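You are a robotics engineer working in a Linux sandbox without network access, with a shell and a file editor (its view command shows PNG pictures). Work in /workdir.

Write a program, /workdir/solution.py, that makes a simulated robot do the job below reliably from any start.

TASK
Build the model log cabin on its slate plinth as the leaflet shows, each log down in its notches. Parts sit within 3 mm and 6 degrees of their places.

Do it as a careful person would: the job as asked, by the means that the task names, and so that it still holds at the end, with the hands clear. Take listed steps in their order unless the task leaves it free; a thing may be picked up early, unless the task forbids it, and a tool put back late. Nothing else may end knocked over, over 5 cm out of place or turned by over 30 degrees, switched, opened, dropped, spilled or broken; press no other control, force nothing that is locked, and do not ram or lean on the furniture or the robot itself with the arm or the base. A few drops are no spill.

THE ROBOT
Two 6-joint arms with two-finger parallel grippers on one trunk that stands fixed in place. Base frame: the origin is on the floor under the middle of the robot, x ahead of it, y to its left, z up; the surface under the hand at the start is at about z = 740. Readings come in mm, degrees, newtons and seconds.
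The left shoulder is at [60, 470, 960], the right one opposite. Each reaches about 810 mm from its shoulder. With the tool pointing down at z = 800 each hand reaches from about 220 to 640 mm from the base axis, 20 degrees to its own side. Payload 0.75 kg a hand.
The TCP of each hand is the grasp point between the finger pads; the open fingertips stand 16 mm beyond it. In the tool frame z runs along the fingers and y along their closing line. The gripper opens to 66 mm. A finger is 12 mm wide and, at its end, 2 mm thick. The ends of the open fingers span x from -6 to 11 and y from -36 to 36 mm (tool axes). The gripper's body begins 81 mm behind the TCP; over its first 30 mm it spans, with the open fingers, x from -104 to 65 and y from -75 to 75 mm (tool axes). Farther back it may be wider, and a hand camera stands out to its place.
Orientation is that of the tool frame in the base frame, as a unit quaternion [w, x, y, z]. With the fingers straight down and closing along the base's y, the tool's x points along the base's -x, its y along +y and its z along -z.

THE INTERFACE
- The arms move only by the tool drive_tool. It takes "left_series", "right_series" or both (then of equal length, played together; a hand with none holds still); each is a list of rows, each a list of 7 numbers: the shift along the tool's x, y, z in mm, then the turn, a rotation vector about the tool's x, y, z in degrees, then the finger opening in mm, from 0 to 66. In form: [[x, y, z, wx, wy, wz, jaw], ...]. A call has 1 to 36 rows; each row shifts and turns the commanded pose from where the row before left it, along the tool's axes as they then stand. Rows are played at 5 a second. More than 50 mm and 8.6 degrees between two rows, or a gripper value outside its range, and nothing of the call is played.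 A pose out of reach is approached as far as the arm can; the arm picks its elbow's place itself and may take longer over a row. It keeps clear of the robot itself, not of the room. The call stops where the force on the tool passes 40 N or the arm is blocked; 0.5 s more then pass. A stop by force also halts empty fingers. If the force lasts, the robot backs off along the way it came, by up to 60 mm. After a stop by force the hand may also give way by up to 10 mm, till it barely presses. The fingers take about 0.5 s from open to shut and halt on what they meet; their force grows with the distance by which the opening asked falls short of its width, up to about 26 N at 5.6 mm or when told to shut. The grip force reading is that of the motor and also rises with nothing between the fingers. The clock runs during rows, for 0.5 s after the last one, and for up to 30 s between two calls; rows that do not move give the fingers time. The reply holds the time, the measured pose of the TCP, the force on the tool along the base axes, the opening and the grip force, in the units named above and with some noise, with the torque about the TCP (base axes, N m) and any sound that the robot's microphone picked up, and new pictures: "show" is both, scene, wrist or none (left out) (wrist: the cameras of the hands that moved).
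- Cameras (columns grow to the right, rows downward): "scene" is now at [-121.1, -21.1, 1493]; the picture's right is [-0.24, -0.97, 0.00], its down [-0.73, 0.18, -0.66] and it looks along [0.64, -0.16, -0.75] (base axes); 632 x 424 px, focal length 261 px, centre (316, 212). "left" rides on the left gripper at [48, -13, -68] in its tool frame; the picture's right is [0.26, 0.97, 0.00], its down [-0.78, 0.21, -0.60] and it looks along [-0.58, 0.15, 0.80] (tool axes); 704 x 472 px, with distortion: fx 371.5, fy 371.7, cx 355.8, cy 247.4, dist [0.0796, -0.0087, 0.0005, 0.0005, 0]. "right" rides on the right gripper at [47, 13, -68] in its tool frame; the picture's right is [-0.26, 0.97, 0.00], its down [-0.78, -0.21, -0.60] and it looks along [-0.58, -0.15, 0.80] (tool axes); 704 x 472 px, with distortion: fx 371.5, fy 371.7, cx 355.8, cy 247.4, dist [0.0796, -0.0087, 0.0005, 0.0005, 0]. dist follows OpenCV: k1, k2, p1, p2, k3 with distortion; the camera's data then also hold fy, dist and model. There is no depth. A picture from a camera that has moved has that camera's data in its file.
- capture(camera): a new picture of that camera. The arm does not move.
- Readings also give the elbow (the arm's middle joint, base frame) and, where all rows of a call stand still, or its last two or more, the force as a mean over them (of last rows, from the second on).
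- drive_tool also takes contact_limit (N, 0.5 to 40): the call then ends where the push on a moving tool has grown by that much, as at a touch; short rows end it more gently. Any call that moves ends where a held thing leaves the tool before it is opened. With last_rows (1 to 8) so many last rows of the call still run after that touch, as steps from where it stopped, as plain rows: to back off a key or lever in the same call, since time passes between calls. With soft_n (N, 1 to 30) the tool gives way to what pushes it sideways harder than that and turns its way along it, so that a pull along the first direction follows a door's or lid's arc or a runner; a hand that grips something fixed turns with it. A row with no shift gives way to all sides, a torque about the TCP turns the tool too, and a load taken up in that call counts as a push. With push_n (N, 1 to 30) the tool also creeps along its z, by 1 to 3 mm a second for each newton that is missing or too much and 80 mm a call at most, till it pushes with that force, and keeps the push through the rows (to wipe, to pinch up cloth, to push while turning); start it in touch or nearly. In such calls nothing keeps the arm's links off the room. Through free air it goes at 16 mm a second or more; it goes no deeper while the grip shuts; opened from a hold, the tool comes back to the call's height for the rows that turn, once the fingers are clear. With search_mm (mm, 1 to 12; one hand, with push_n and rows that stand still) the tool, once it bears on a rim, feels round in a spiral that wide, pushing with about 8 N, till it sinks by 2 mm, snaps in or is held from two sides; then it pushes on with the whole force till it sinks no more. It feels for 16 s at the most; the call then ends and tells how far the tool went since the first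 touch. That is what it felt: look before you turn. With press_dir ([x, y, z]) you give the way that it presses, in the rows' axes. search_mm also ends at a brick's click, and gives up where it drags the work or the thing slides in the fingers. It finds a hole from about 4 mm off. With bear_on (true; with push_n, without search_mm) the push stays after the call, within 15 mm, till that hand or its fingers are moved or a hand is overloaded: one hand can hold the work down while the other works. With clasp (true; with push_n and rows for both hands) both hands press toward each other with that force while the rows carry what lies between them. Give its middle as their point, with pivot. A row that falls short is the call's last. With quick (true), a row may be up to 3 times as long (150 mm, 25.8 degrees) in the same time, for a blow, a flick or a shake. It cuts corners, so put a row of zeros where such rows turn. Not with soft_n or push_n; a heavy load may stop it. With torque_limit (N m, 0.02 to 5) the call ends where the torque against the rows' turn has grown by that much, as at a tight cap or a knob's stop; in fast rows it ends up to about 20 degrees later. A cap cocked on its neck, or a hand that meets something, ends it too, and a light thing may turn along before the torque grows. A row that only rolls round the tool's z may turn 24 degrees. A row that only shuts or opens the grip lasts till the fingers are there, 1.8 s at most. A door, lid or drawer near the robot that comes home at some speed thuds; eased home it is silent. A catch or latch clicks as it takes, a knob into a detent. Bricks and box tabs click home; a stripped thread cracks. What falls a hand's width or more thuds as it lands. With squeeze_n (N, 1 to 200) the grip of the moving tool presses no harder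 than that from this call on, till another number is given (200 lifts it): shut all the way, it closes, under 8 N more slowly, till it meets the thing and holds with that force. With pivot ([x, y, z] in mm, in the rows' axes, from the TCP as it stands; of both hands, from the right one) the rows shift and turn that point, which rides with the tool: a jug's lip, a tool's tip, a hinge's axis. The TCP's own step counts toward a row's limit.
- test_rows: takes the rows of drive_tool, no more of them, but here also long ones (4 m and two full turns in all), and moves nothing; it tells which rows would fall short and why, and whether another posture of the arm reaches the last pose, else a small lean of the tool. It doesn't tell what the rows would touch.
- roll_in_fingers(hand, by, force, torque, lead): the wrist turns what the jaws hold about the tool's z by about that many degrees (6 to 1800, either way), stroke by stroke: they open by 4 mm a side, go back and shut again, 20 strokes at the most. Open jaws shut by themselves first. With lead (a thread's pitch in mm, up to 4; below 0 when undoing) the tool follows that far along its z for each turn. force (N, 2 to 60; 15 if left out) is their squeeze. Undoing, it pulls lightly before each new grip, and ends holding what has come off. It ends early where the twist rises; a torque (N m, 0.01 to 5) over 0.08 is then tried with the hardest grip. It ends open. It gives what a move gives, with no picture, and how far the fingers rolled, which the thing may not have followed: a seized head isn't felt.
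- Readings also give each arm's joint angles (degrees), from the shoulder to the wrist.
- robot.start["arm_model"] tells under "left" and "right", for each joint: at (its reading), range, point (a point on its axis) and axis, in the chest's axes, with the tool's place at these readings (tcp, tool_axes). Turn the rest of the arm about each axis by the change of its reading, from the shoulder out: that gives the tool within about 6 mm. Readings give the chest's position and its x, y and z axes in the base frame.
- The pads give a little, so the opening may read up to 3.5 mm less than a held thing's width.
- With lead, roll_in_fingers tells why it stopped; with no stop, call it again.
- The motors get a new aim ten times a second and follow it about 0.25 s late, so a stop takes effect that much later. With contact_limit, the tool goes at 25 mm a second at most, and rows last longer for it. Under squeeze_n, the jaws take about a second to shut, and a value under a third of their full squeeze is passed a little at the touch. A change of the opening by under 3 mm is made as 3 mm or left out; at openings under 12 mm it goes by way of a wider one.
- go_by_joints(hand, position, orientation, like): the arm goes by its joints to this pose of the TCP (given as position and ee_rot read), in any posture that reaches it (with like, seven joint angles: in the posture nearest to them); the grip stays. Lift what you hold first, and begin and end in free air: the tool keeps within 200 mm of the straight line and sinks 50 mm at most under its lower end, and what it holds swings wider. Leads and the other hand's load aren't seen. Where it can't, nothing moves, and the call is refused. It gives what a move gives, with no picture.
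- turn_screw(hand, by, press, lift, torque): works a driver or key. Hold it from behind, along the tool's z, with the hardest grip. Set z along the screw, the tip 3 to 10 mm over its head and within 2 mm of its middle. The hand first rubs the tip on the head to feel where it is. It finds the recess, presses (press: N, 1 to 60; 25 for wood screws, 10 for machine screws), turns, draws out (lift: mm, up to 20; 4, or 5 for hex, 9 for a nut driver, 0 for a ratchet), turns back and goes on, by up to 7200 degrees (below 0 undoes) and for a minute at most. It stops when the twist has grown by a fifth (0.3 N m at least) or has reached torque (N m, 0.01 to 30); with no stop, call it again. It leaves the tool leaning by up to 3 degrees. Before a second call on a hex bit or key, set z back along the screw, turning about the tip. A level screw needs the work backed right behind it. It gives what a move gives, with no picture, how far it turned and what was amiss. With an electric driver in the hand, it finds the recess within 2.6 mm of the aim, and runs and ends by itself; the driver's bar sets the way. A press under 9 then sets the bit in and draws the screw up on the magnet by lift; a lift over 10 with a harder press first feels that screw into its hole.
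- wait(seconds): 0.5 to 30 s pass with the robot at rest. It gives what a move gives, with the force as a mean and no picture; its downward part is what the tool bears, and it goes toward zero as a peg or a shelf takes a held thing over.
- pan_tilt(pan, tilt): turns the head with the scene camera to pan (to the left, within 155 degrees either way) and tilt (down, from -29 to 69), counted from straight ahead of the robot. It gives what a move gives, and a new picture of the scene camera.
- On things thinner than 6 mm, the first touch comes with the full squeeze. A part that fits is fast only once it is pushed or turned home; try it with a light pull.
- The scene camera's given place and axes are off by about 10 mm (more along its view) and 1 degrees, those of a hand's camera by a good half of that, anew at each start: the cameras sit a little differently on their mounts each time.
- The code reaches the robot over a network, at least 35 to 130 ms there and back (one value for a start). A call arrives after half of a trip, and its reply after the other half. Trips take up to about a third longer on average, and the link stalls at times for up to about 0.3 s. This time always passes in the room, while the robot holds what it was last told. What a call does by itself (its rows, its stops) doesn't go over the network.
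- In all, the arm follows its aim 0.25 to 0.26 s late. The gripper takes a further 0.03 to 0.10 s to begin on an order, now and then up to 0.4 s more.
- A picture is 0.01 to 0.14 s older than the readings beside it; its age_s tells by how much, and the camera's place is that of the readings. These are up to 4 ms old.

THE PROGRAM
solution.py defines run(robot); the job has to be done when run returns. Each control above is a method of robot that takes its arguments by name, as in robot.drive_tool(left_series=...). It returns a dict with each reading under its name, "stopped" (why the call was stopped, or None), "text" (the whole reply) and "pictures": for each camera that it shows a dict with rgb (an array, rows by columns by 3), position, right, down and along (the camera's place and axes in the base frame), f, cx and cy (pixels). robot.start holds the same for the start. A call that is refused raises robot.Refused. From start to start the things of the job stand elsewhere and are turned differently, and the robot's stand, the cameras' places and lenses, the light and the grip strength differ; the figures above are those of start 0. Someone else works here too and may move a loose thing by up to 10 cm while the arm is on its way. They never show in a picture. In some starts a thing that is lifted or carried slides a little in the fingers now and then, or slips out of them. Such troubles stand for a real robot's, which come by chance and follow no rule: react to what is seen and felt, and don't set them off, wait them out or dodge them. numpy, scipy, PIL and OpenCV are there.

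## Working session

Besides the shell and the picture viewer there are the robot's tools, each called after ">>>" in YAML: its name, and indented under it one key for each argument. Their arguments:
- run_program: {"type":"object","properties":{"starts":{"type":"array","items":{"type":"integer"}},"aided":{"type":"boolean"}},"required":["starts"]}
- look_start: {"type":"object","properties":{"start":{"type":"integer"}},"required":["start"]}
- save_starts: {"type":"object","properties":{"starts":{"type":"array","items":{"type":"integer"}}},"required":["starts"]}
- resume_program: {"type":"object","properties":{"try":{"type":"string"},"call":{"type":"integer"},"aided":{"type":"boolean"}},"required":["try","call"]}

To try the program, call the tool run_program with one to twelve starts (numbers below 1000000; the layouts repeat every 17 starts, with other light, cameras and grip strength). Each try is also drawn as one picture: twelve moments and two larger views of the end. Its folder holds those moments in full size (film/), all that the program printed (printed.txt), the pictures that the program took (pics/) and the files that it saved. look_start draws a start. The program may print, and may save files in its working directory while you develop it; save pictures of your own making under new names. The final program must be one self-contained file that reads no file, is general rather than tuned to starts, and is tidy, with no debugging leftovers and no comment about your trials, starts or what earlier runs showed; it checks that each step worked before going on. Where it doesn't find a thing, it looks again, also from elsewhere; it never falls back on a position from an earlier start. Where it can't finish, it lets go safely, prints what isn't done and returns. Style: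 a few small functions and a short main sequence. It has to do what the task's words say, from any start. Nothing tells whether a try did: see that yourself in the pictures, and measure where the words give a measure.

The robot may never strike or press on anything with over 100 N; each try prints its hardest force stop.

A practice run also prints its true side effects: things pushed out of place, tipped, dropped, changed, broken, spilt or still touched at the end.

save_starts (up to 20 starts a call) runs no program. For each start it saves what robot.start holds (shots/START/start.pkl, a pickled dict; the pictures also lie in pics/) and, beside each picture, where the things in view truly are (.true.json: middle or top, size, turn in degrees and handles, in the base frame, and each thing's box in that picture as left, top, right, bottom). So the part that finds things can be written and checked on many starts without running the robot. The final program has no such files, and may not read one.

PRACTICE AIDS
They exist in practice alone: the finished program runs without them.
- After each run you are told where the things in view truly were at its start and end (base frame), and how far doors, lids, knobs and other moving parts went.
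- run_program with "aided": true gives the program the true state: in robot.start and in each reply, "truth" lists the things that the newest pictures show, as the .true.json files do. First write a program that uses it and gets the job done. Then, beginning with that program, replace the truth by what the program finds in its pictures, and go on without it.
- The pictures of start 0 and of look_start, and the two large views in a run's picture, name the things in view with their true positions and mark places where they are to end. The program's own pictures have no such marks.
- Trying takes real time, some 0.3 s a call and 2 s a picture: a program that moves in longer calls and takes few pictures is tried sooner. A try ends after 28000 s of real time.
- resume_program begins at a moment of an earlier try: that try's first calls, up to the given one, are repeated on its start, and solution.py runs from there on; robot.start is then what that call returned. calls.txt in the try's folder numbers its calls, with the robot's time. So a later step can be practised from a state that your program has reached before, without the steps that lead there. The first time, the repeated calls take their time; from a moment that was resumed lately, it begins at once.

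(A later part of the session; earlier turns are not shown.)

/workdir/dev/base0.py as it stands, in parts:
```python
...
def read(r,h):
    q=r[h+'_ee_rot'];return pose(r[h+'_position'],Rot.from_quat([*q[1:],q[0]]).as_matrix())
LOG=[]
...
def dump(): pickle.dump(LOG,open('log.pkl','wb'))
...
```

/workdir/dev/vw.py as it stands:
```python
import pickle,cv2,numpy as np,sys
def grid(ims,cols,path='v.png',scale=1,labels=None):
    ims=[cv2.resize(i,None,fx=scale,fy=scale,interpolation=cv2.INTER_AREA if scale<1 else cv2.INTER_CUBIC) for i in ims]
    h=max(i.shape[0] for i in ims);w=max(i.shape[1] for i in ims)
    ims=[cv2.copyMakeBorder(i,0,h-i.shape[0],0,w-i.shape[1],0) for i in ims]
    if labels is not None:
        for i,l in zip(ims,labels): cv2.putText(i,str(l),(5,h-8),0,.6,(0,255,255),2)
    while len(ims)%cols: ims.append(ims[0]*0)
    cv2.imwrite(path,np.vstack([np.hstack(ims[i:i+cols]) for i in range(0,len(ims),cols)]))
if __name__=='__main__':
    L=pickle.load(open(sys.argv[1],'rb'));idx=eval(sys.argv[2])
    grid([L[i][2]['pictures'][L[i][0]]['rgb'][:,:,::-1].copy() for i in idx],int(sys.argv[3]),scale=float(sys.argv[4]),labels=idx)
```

View /workdir/dev/v.png

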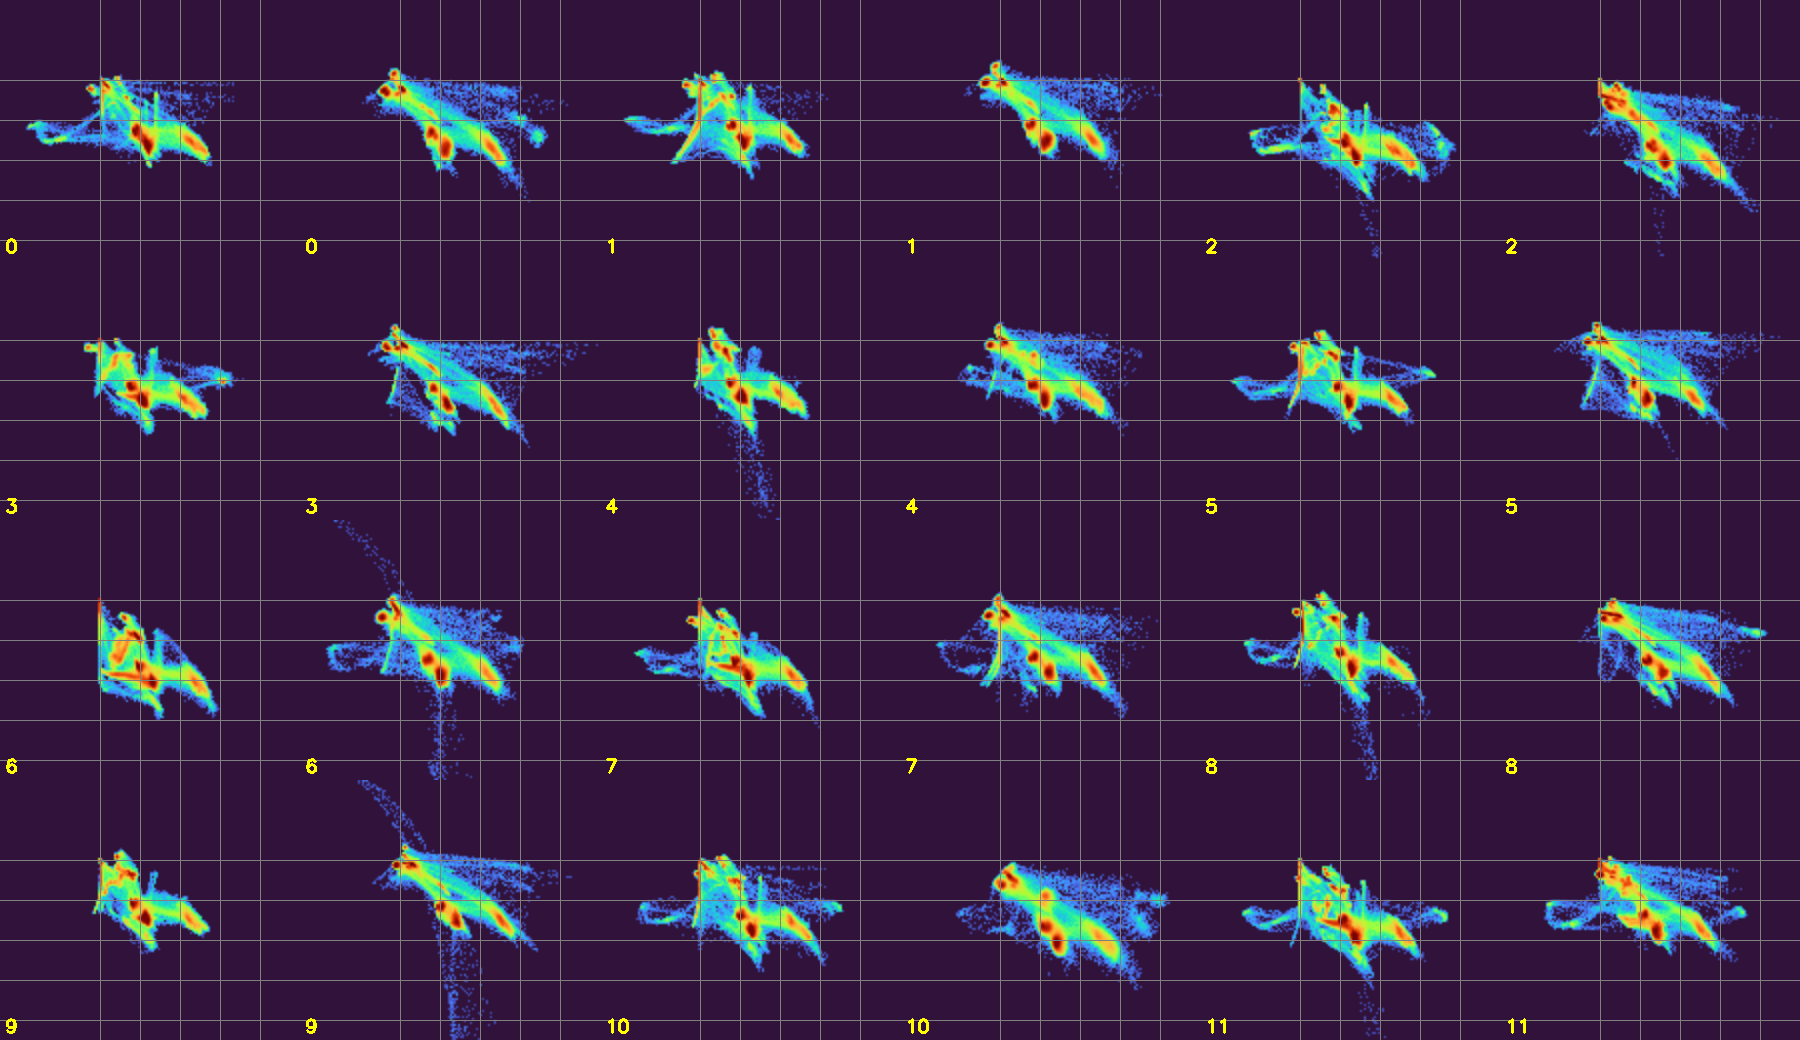

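```bash
cd /workdir/dev && cat > core.py <<'EOF'
import itertools
import cv2
import numpy as np
from scipy.spatial import ConvexHull
from scipy.spatial.transform import Rotation
inv, norm = np.linalg.inv, np.linalg.norm
X, Y, Z = np.eye(3)

def unit(v):
    return v / np.maximum(norm(v, axis=-1, keepdims=True), 1e-9)
def rot(v):
    return cv2.Rodrigues(np.radians(np.asarray(v, float)))[0]
def pose(p=(0, 0, 0), R=None):
    T = np.eye(4)
    T[:3, 3] = p
    if R is not None:
        T[:3, :3] = R
    return T
def apply(T, p):
    return np.asarray(p) @ T[:3, :3].T + T[:3, 3]
def nudge(T, d):
    return pose(T[:3, 3] + d[:3], rot(d[3:6]) @ T[:3, :3])
def gap_to(A, B):
    return np.r_[A[:3, 3] - B[:3, 3], Rotation.from_matrix(A[:3, :3] @ B[:3, :3].T).as_rotvec(degrees=True)]

WOOD, LOG, SLATE, WHITE, GREY, PALE, RED, GREEN, GOLD, BLUE, BLACK = range(11)
# log red/green, log green/blue, usual brightness, spread of hue
PAINT = np.array([[.2, .29, 150, .06], [.48, .33, 130, .09], [-.05, .03, 110, .05], [.02, .03, 200, .05],
                  [-.02, -.04, 100, .05], [-.02, -.02, 140, .05], [.72, .17, 90, .13], [-.3, .25, 80, .1],
                  [.2, 1., 140, .3], [-.4, -.55, 70, .25], [.02, .03, 35, .12]])
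RGB = unit(np.exp(np.c_[PAINT[:, 0], 0 * PAINT[:, 0], -PAINT[:, 1]]))

def box(x, y, z):
    return np.array(list(itertools.product(*[v if np.ndim(v) else (-v, v) for v in (x, y, z)])), float)

class Shape:
    def __init__(self, pieces, step=2.):
        self.pieces = pieces
        self.paint = np.array([m for m, _ in pieces])
        self.corners = np.vstack([v for _, v in pieces])
        planes, rows, first = [], [], 0
        for _, v in pieces:
            eq = ConvexHull(v).equations
            eq = eq[[i for i in range(len(eq)) if not (np.abs(eq[:i] - eq[i]).max(1, initial=0) < 1e-3).any()]]
            on = np.abs(v @ eq[:, :3].T + eq[:, 3]) < 1e-3
            for a, b in itertools.combinations(range(len(eq)), 2):
                k = np.flatnonzero(on[:, a] & on[:, b])
                if len(k) > 1:
                    i, j = max(itertools.combinations(k, 2), key=lambda e: norm(v[e[0]] - v[e[1]]))
                    n = int(norm(v[i] - v[j]) / step + .4)
                    n = min(n, 12 + n // 3)
                    rows += [(first + i, first + j, (s + .5) / n) for s in range(n)]
            planes.append(eq)
            first += len(v)
        self.starts = np.cumsum([0] + [len(e) for e in planes[:-1]])
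        self.planes = np.vstack(planes).astype(np.float32)
        rows = np.array(rows)
        a, b = self.corners[rows[:, 0].astype(int)], self.corners[rows[:, 1].astype(int)]
        P, D = a + (b - a) * rows[:, 2:], unit(b - a)
        u = unit(np.cross(D, [.31, .57, .76]))
        ring = np.array([self.paint_at(P + .2 * (np.cos(t) * u + np.sin(t) * np.cross(D, u)))
                         for t in np.arange(24) * np.pi / 12])
        free = (ring < 0).sum(0)
        keep = (free > 0) & ((free != 12) | (np.where(ring < 0, 99, ring).min(0) != ring.max(0)))
        self.points, self.tangents, self.rows = P[keep], D[keep], rows[keep]

    def clearances(self, p):
        return np.maximum.reduceat(p @ self.planes[:, :3].T + self.planes[:, 3], self.starts, 1)

    def paint_at(self, p):
        d = self.clearances(p)
        return np.where(d.min(1) < 1e-3, self.paint[d.argmin(1)], -1)

    def cast(self, T, rays):
        """Depth, paint and normal of the first surface on rays from the camera; T is the pose in the camera."""
        N = (self.planes[:, :3] @ T[:3, :3].T).astype(np.float32)
        slope = rays.astype(np.float32) @ N.T + np.float32(1e-12)
        t = (N @ T[:3, 3] - self.planes[:, 3]).astype(np.float32) / slope
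        front = np.where(slope < 0, t, -np.inf)
        enter = np.maximum.reduceat(front, self.starts, 1)
        leave = np.minimum.reduceat(np.where(slope < 0, np.inf, t), self.starts, 1)
        enter[(enter > leave) | (enter < 0)] = np.inf
        depth = enter.min(1)
        return depth, self.paint[enter.argmin(1)], N[(front == depth[:, None]).argmax(1)]

def cast(scene, rays):
    depth, paint, normal = np.full(len(rays), 1e4), np.full(len(rays), WOOD), np.zeros((len(rays), 3))
    for shape, T in scene:
        c = apply(T, shape.corners)
        if c[:, 2].max() < 5:
            continue
        c = c[:, :2] / np.maximum(c[:, 2:], .1)
        k = np.flatnonzero(((rays[:, :2] > c.min(0)) & (rays[:, :2] < c.max(0))).all(1))
        if len(k):
            d, m, n = shape.cast(T, rays[k])
            near = d < depth[k]
            k = k[near]
            depth[k], paint[k], normal[k] = d[near], m[near], n[near]
    return depth, paint, normal

def hues(rgb):
    v = np.log(np.maximum(rgb, 0) + 4)
    return v[..., :2] - v[..., 1:]

def wood_balance(rgb):
    f = cv2.blur(rgb.astype(np.float32), (3, 3))
    h = hues(f)[(f[..., 0] > 70) & (f[..., 0] < 245)]
    at = np.array([.23, .35])
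    for r in (.12, .1, .08, .06, .05, .04, .04, .04):
        at = h[norm(h - at, axis=1) < r].mean(0)
    return np.exp([.22 - at[0], 0, at[1] - .32])

class View:
    def __init__(self, pic, balance):
        self.f = np.array([pic['f'], pic.get('fy', pic['f'])])
        self.c = np.array([pic['cx'], pic['cy']]) - .5
        rgb = pic['rgb'].astype(np.float32) * balance.astype(np.float32)
        self.size = rgb.shape[1::-1]
        K = np.array([[self.f[0], 0, self.c[0]], [0, self.f[1], self.c[1]], [0, 0, 1]])
        maps = cv2.initUndistortRectifyMap(K, np.array(pic.get('dist', [0.] * 5)), None, K, self.size, cv2.CV_32F)
        self.rgb = cv2.remap(rgb, *maps, cv2.INTER_CUBIC, borderMode=cv2.BORDER_REPLICATE)
        self.valid = cv2.erode(cv2.remap(np.ones(rgb.shape[:2], np.uint8), *maps, cv2.INTER_NEAREST), np.ones((9, 9)), borderValue=0)
        self.T = pose(pic['position'], Rotation.from_matrix(np.array([pic['right'], pic['down'], pic['along']]).T).as_matrix())
        self._paint = None

    def pixels(self, p):
        return p[..., :2] / np.maximum(p[..., 2:], 1) * self.f + self.c

    def rays(self, uv):
        return np.concatenate([(uv - self.c) / self.f, np.ones(np.shape(uv)[:-1] + (1,))], -1)

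    def at(self, image, uv):
        k = np.clip(np.round(uv), 0, np.array(self.size) - 1).astype(int)
        return image[k[..., 1], k[..., 0]]

    @property
    def paint(self):
        if self._paint is None:
            f = cv2.GaussianBlur(self.rgb, (0, 0), 1)
            h = hues(f)
            cost = np.array([((h - p[:2].astype(np.float32)) ** 2).sum(2) / p[3] ** 2 / 2 + 2 * np.log(p[3]) for p in PAINT[:BLACK]])
            self._paint = cost.argmin(0).astype(np.uint8)
        return self._paint

    def outline(self, shape, T, others=()):
        """The shape's edge points that this camera sees: index, pixel, normal, paint inside and outside."""
        p = apply(T, shape.points)
        uv = self.pixels(p)
        k = np.flatnonzero((p[:, 2] > 20) & (self.at(self.valid, uv) > 0))
        scene = [(shape, T), *others]
        k = k[cast(scene, p[k] / p[k, 2:])[0] > p[k, 2] - .5]
        t = self.pixels(p[k] + shape.tangents[k] @ T[:3, :3].T) - uv[k]
        n = unit(t[:, ::-1] * [1, -1])
        d, m, N = (a.reshape(4, len(k), *a.shape[1:]) for a in
                   cast(scene, self.rays(np.vstack([uv[k] + s * n for s in (-.3, .3, -2.5, 2.5)]))))
        flip = d[1] < d[0]
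        plain = (m[0] == m[1]) & ((N[0] * N[1]).sum(1) > .8) & (np.abs(d[0] - d[1]) < 4)
        crowded = (m[0] != m[2]) | (m[1] != m[3]) | (m[0] == m[1]) & (np.minimum((N[0] * N[2]).sum(1), (N[1] * N[3]).sum(1)) < .8)
        ok = ~plain & ~crowded & (norm(t, axis=1) * p[k, 2] > .3 * self.f[0])
        n[flip] *= -1
        return k[ok], uv[k][ok], n[ok], np.where(flip, m[1], m[0])[ok], np.where(flip, m[0], m[1])[ok]

    def edges(self, uv, n, inner, outer, reach):
        """Candidate edges along each normal: their offsets in pixels and their merits from 0 to 1."""
        s = np.arange(-reach - 4, reach + 5.)
        at = uv[:, None] + s[:, None] * n[:, None]
        t = n[:, None, ::-1] * [1, -1]
        c = sum(cv2.remap(self.rgb, (at + a * t).astype(np.float32), None, cv2.INTER_LINEAR, borderMode=cv2.BORDER_REPLICATE) for a in (-1.3, 0, 1.3)) / 3
        a, b = RGB[inner], RGB[outer]
        tint = a - b * (a * b).sum(1)[:, None]
        dark = (inner == BLACK) | (outer == BLACK)
        by_hue = (norm(tint, axis=1) > .08) & ~dark
        axis = np.where(by_hue[:, None], tint / np.maximum((tint ** 2).sum(1), 1e-6)[:, None], 3 ** -.5)
        signal = np.einsum('nsc,nc->ns', c, axis)
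        before, after = (c[:, :-6] + c[:, 1:-5]) / 2, (c[:, 5:-1] + c[:, 6:]) / 2
        level = np.where(by_hue[:, None], norm(before, axis=2), np.maximum(norm(before, axis=2), norm(after, axis=2)))
        drop = signal[:, 2:-4] - signal[:, 4:-2]
        ratio = np.log(PAINT[inner, 2] / PAINT[outer, 2])[:, None]
        drop = np.where(by_hue[:, None], drop, np.where(np.abs(ratio) > .8, drop * np.sign(ratio), np.abs(drop)))
        strength = np.maximum(drop, 0) / (level + 30) / np.where(by_hue, .25, .08)[:, None]
        like = [np.exp(-((hues(side) - PAINT[m, None, :2]) ** 2).sum(2) / (8 * PAINT[m, 3:] ** 2)) for side, m in ((before, inner), (after, outer))]
        merit = strength ** 2 / (1 + strength ** 2) * like[0] * (.2 + .8 * like[1])
        l, m, r = drop[:, :-2], drop[:, 1:-1], drop[:, 2:]
        peak = (m > l) & (m >= r)
        offset = s[4:-4] + np.where(peak, .5 * (l - r) / np.minimum(l - 2 * m + r, -1e-6), 0)
        return offset, merit[:, 1:-1] * peak

def pick(offset, merit, at, width):
    """Blends the candidates near the expected offset: the offset found and its weight."""
    w = merit * np.exp(-(offset - at[:, None]) ** 2 / (2 * width ** 2))
    total = w.sum(1)
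    return (w * offset).sum(1) / (total + 1e-9), total / (total + .15)

def slopes(view, p, n):
    """How far camera points p move along the picture normals n per mm."""
    g = n * view.f / p[:, 2:]
    return np.c_[g, -(g * p[:, :2]).sum(1) / p[:, 2]]
EOF
cat > shapes0.py <<'EOF'
from core import *
PAR=dict(lw=9.75,lh=9.5,lf=4.,lv=4.,nl=57.5,ns=40.,nw=11.,nt=12.5,nz=4.75,pz=10.,sz=5.,
  px=120.,py=95.,oy=0.,ox=0.,kx=-95.,ky=-70.,kr=11.,kz=35.,kh=5.,dx=20.,dy0=-50.,dy1=-64.,dz=20.,dw=3.,dwx=3.,ex=20.,ey=-78.,ez=15.,
  gw=9.5,gh=45.,ge=12.,gn=12.,gb=11.,gz=32.,gl=62.5,gu=4.75)
def log_pieces(p,half,notch,floor=None):
    w,h,f,v=p['lw'],p['lh'],p['lf'],p['lv'];nz=p['nz'];wn=w-(nz-v)*(w-f)/(h-v)
    def ring(pts):
        return np.array([(x,sy*y,sz*z) for x,y,z in pts for sy in(1,-1) for sz in (1,-1)])
    out=[ring([(s*half,y,z) for s in(1,-1) for y,z in((w,v),(wn,nz))])]
    for sz in (1,-1):
        for a0,a1,b0,b1 in((-notch+p['nw'],notch-p['nw'],-notch+p['nt'],notch-p['nt']),(notch+p['nw'],half,notch+p['nt'],half),(-half,-notch-p['nw'],-half,-notch-p['nt'])):
            out.append(np.vstack([box((a0,a1),wn,[sz*nz]),box((b0,b1),f,[sz*h])]))
    return [(LOG,v) for v in out]
def prism(r,z,n=16):
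    t=np.arange(n)*2*np.pi/n
    return np.array([(a*np.cos(b),a*np.sin(b),c) for a,c in zip(np.broadcast_to(r,len(z)),z) for b in t])
def frame(x,y,wx,wy,z):
    return [box(x,(y[0],y[0]+wy),z),box(x,(y[1]-wy,y[1]),z),box((x[0],x[0]+wx),(y[0]+wy,y[1]-wy),z),box((x[1]-wx,x[1]),(y[0]+wy,y[1]-wy),z)]
def pieces(kind,p):
    if kind=='long': return log_pieces(p,80,p['nl'])
    if kind=='short': return log_pieces(p,62.5,p['ns'])
    if kind=='plinth':
        o=[(SLATE,box(p['px'],p['py'],(0,p['pz'])))]
        for s in(1,-1): o+=[(m,v+[p['ox'],p['oy']+s*p['ns'],p['pz']+p['sz']]) for m,v in log_pieces(p,80,p['nl'])]
        o.append((WHITE,prism(p['kr'],(p['pz'],p['kz']))+[p['kx'],p['ky'],0]))
        o+=[(WHITE,v) for v in frame((-p['dx'],p['dx']),(p['dy1'],p['dy0']),p['dwx'],p['dw'],(p['pz'],p['dz']))]
        o.append((WHITE,box(p['ex'],(p['ey'],p['dy1']),(p['pz'],p['ez']))))
        return o
    if kind=='gable':
        def top(x): return p['gh']+(p['ge']-p['gh'])*(x-p['gn'])/(p['gl']-p['gn'])
        def slab(pts): return np.array([(x,y,z) for x,z in pts for y in(-p['gw'],p['gw'])])
        u=p['gu'];n=p['ns']
        o=[slab([(-p['gb'],u),(p['gb'],u),(p['gb'],p['gz']),(-p['gb'],p['gz'])]),slab([(-n+p['nw'],u),(n-p['nw'],u),(n-p['nt'],0),(-n+p['nt'],0)])]
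        for s in(1,-1):
            o+=[slab([(p['gb'],u),(p['gl'],u),(p['gl'],p['ge']),(p['gn'],p['gh']),(p['gb'],p['gh']-2.5)])*[s,1,1],slab([(n+p['nw'],u),(p['gl'],u),(p['gl'],0),(n+p['nt'],0)])*[s,1,1]]
        return [(LOG,v) for v in o]
EOF
cat > dv.py <<'EOF'
from core import *
from vw import grid
COL=[(0,255,255),(0,255,0),(255,0,255),(0,0,255),(255,255,0),(255,128,0),(255,255,255),(255,255,255),(255,0,0),(0,255,255),(0,128,255)]
def draw(v,scene,k=1,others=()):
    im=cv2.resize(np.clip(v.rgb[:,:,::-1],0,255).astype(np.uint8),None,fx=k,fy=k,interpolation=cv2.INTER_CUBIC)
    for i,(s,T) in enumerate(scene):
        idx,uv,n,a,b=v.outline(s,T,list(scene[:i])+list(scene[i+1:])+list(others))
        for p,m,m2 in zip(uv,a,b): cv2.circle(im,tuple(np.round(((p+.5)*k-.5)*8).astype(int).tolist()),5,COL[m] if m!=m2 else (255,0,0),-1,cv2.LINE_AA,3)
    return im
EOF
cat > t3.py <<'EOF'
from dv import *
from shapes0 import *
import pickle,json,time
L=pickle.load(open('../runs/004_start0/log.pkl','rb'));st=pickle.load(open('../shots/0/start.pkl','rb'))
bal={h:wood_balance(st['pictures'][h]['rgb']) for h in('left','right')};print(bal)
t=time.time();S={k:Shape(pieces(k,PAR)) for k in('long','short','plinth','gable')};print(time.time()-t,{k:len(s.points) for k,s in S.items()})
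obj=[]
for x in json.load(open('../shots/0/pics/000_scene.true.json'))['things']:
    k={'cabin plinth':'plinth'}.get(x['name'],x['name'].split()[0]);c=x['centre']
    obj.append((k,pose([c[0],c[1],{'plinth':740,'gable':749.3}.get(k,758.8)],rot([0,0,x['yaw']]))))
ims=[]
for i in(0,2,4,6,9,15,19,29,35):
    h,_,r=L[i];v=View(r['pictures'][h],bal[h]);t=time.time()
    ims.append(draw(v,[(S[k],inv(v.T)@T) for k,T in obj]));print(time.time()-t)
grid(ims,3,scale=.9)
EOF
python3 t3.py
```

```text
{'left': array([0.98339436, 1.        , 1.00567083]), 'right': array([0.99311887, 1.        , 1.0247677 ])}
0.08095812797546387 {'long': 548, 'short': 508, 'plinth': 1762, 'gable': 434}
0.050776004791259766
0.062195539474487305
0.029173851013183594
0.037482261657714844
0.040537118911743164
0.03245353698730469
0.02696967124938965
0.03417158126831055
0.049638986587524414
```

View /workdir/dev/v.png

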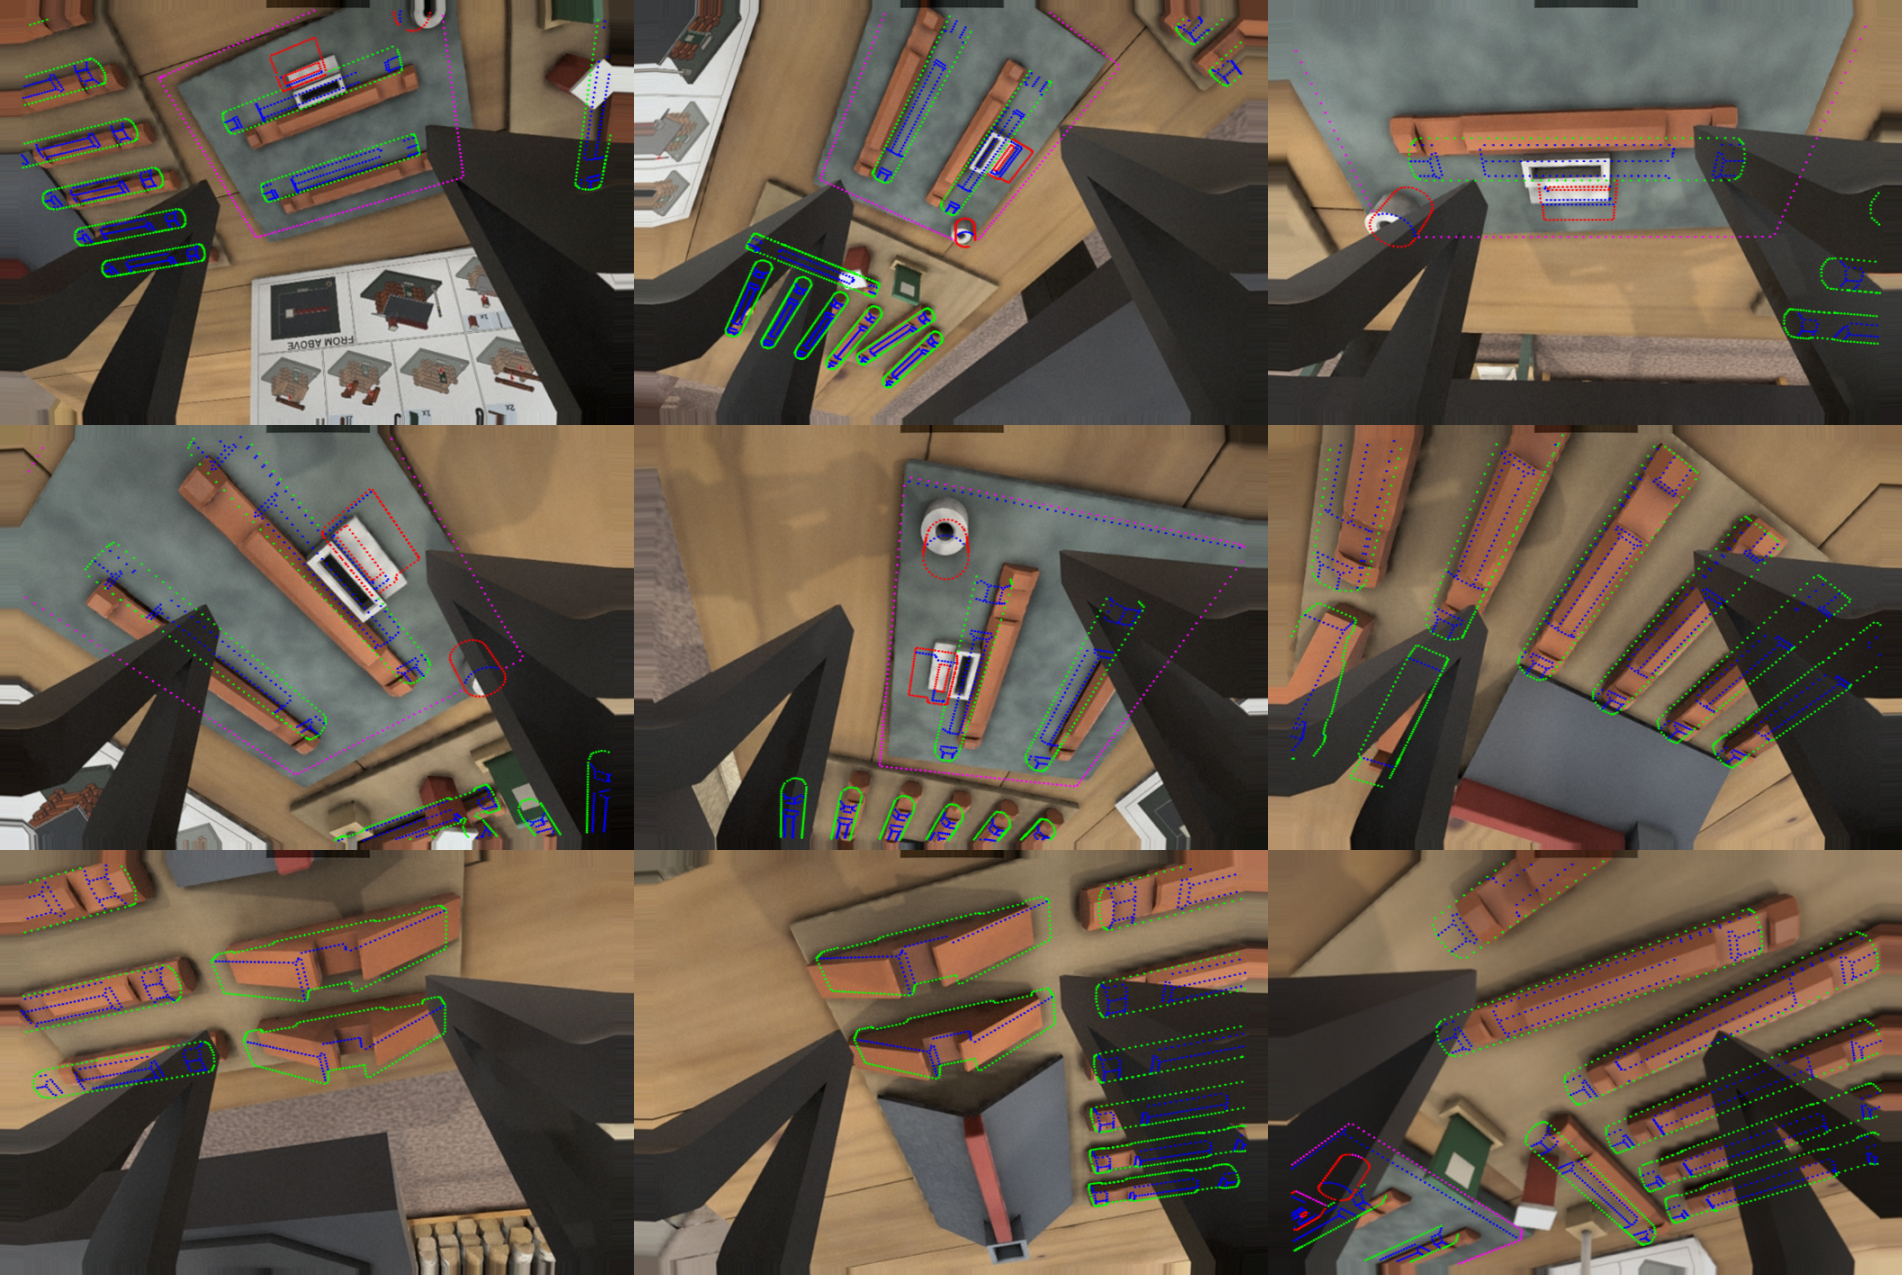

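```bash
cd /workdir/dev && cat > ba.py <<'EOF'
from dv import *
import pickle,json,time
def static_mask(views):
    m=np.percentile(np.array([v.rgb.max(2) for v in views]),70,axis=0)<85
    m=cv2.dilate(cv2.morphologyEx(m.astype(np.uint8),cv2.MORPH_CLOSE,np.ones((9,9))),np.ones((11,11)))
    for v in views: v.valid=v.valid*(1-m)
def ba(views,cams,objs,par,pieces,free,widths,osig,csig=(10,10,10,4,4,4),psig=3,only=None,verbose=True,obj0=None,cam0=None):
    """objs: [kind,T]"""
    par0=dict(par);obj0=obj0 or [T.copy() for _,T in objs];cam0=cam0 or [v.T for v in views]
    nv,no,nf=len(views),len(objs),len(free);N=6*nv+6*no+nf
    for width in widths:
        kinds=set(k for k,_ in objs);S={k:Shape(pieces(k,par)) for k in kinds};dP={}
        for k in kinds:
            r=S[k].rows;d=[]
            for f in free:
                q=dict(par);q[f]+=.01;V=(np.vstack([v for _,v in pieces(k,q)])-S[k].corners)/.01
                d.append(V[r[:,0].astype(int)]*(1-r[:,2:])+V[r[:,1].astype(int)]*r[:,2:])
            dP[k]=np.array(d).reshape(nf,len(r),3)
        M=[]
        for i,v in enumerate(views):
            sc=[(S[k],inv(cams[i])@T) for k,T in objs]
            for j,(s,T) in enumerate(sc):
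                idx,uv,n,a,b=v.outline(s,T,sc[:j]+sc[j+1:]+getattr(v,'extra',[]))
                p=apply(T,s.points[idx]);ok=p[:,2]<520
                if width>2.5 and not only: ok&=a!=b
                if ok.sum()<3: continue
                idx,uv,n,a,b,p=idx[ok],uv[ok],n[ok],a[ok],b[ok],p[ok]
                off,mer=v.edges(uv,n,a,b,int(width*2.5+2))
                g=slopes(v,p,n)@cams[i][:3,:3].T;pw=apply(cams[i],p);To=objs[j][1]
                J=np.c_[-g,-np.cross(pw-cams[i][:3,3],g)*np.pi/180,g,np.cross(pw-To[:3,3],g)*np.pi/180,np.einsum('fnc,nc->nf',dP[objs[j][0]][:,idx],g@To[:3,:3])]
                M.append((np.r_[6*i:6*i+6,6*nv+6*j:6*nv+6*j+6,N-nf:N],J,off,mer,i))
        sig=np.r_[np.tile(csig,nv),np.ravel(osig),np.full(nf,psig)]
        e0=np.r_[np.ravel([gap_to(a,c) for a,c in zip(cam0,cams)]),np.ravel([gap_to(a,o[1]) for a,o in zip(obj0,objs)]),[par0[f]-par[f] for f in free]]
        x=np.zeros(N)
        for it in range(8):
            H=np.diag(1/sig**2);B=e0/sig**2;st=np.zeros((nv,3))
            for k,J,off,mer,i in M:
                o,w=pick(off,mer,J@x[k],width);st[i]+=[len(w),w.sum(),(w*(o-J@x[k])**2).sum()];w=w/max(width,1)**2
                H[np.ix_(k,k)]+=J.T@(J*w[:,None]);B[k]+=J.T@(w*o)
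            x=np.linalg.solve(H,B)
        for i in range(nv): cams[i]=nudge(cams[i],x[6*i:])
        for j in range(no): objs[j][1]=nudge(objs[j][1],x[6*nv+6*j:])
        for f,d in zip(free,x[N-nf:]): par[f]+=d
        if verbose: print(width,'support %.2f rms %.2f'%(st[:,1].sum()/st[:,0].sum(),np.sqrt(st[:,2].sum()/st[:,1].sum())),flush=True)
    sd=np.sqrt(np.diag(inv(H)))
    print('per view',(st[:,1]/(st[:,0]+1e-9)).round(2))
    print(' '.join(f'{f}={par[f]:.2f}({s:.2f})' for f,s in zip(free,sd[N-nf:])))
    return sd
EOF
cat > t4.py <<'EOF'
from ba import *
from shapes0 import *
L=pickle.load(open('../runs/004_start0/log.pkl','rb'));st=pickle.load(open('../shots/0/start.pkl','rb'))
bal={h:wood_balance(st['pictures'][h]['rgb']) for h in('left','right')}
views=[View(r['pictures'][h],bal[h]) for h,_,r in L]
for h in bal: static_mask([v for v,l in zip(views,L) if l[0]==h])
if __name__=='__main__':
  obj=[]
  for x in json.load(open('../shots/0/pics/000_scene.true.json'))['things']:
    k={'cabin plinth':'plinth'}.get(x['name'],x['name'].split()[0]);c=x['centre']
    obj.append([k,pose([c[0],c[1],{'plinth':740,'gable':749.3}.get(k,758.8)],rot([0,0,x['yaw']]))])
  par=dict(PAR);par.update(oy=12,dy0=-38.5,dy1=-53,ey=-67,kx=-102,ky=-73,pz=12,sz=4.9)
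  cams=[v.T.copy() for v in views];osig=[(.3,.3,.1,.01,.01,.3)]*len(obj);o0=[o[1].copy() for o in obj]
  ba(views,cams,obj,par,pieces,[],(14,10,8,6),osig,obj0=o0)
  ba(views,cams,obj,par,pieces,'oy ox kx ky kr dx dy1 ey ex ge gz ns'.split(),(6,4,3,3),osig,obj0=o0)
  ba(views,cams,obj,par,pieces,[f for f in par if f not in('px','py','lv')],(2,2,1.5,1,1,.7),osig,obj0=o0)
  pickle.dump((cams,obj,par),open('ba0.pkl','wb'))
  S={k:Shape(pieces(k,par)) for k,_ in obj}
  grid([draw(views[i],[(S[k],inv(cams[i])@T) for k,T in obj],2)[0:640,250:1200] for i in(6,9,15,19,29,35)],2)
EOF
time python3 t4.py
```

```text
14 support 0.74 rms 3.55
10 support 0.80 rms 1.78
8 support 0.80 rms 1.55
6 support 0.79 rms 1.38
per view [0.82 0.8  0.81 0.81 0.77 0.79 0.74 0.78 0.78 0.81 0.79 0.81 0.79 0.81
 0.81 0.79 0.8  0.76 0.8  0.81 0.77 0.82 0.79 0.79 0.8  0.81 0.79 0.77
 0.79 0.8  0.79 0.81 0.81 0.81 0.78 0.76 0.79 0.77 0.79 0.8  0.78 0.75
 0.79 0.77 0.79 0.8  0.8  0.76 0.73 0.77 0.78 0.77 0.78 0.78 0.82]

6 support 0.79 rms 1.28
4 support 0.78 rms 1.12
3 support 0.77 rms 1.04
3 support 0.77 rms 1.04
per view [0.81 0.78 0.78 0.8  0.72 0.75 0.71 0.74 0.75 0.79 0.76 0.79 0.77 0.8
 0.79 0.77 0.78 0.74 0.79 0.8  0.76 0.81 0.77 0.77 0.79 0.79 0.77 0.73
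 0.76 0.78 0.78 0.8  0.8  0.79 0.75 0.73 0.77 0.75 0.76 0.78 0.76 0.72
 0.76 0.74 0.77 0.78 0.78 0.74 0.71 0.76 0.76 0.73 0.75 0.77 0.8 ]
oy=11.65(0.08) ox=0.57(0.10) kx=-97.49(0.13) ky=-72.40(0.12) kr=10.57(0.06) dx=22.22(0.11) dy1=-57.06(0.13) ey=-69.65(0.12) ex=21.82(0.16) ge=13.97(0.29) gz=29.71(0.37) ns=40.05(0.05)
2 support 0.75 rms 0.82
2 support 0.76 rms 0.67
1.5 support 0.74 rms 0.62
1 support 0.71 rms 0.54
1 support 0.71 rms 0.55
0.7 support 0.66 rms 0.48
per view [0.7  0.68 0.68 0.68 0.66 0.65 0.66 0.67 0.71 0.72 0.64 0.68 0.61 0.67
 0.68 0.62 0.62 0.65 0.7  0.71 0.67 0.69 0.65 0.62 0.64 0.72 0.68 0.56
 0.72 0.69 0.64 0.68 0.67 0.66 0.61 0.64 0.64 0.67 0.69 0.69 0.63 0.65
 0.63 0.6  0.65 0.63 0.65 0.59 0.6  0.62 0.66 0.66 0.68 0.62 0.66]
lw=9.89(0.01) lh=9.38(0.02) lf=4.51(0.01) nl=58.13(0.02) ns=40.21(0.01) nw=10.69(0.03) nt=10.50(0.02) nz=5.30(0.04) pz=13.40(0.06) sz=0.42(0.04) oy=12.25(0.03) ox=-0.05(0.03) kx=-97.22(0.04) ky=-72.25(0.04) kr=11.12(0.02) kz=32.22(0.08) kh=5.00(3.00) dx=21.61(0.04) dy0=-38.93(0.04) dy1=-57.78(0.05) dz=24.09(0.07) dw=3.66(0.04) dwx=-0.04(0.06) ex=21.36(0.06) ey=-68.44(0.04) ez=18.80(0.09) gw=9.65(0.01) gh=45.04(0.09) ge=13.67(0.08) gn=10.62(0.03) gb=11.69(0.28) gz=29.05(0.10) gl=62.41(0.05) gu=3.19(0.13)
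real	0m33.369s
user	0m56.876s
sys	0m0.604s
```

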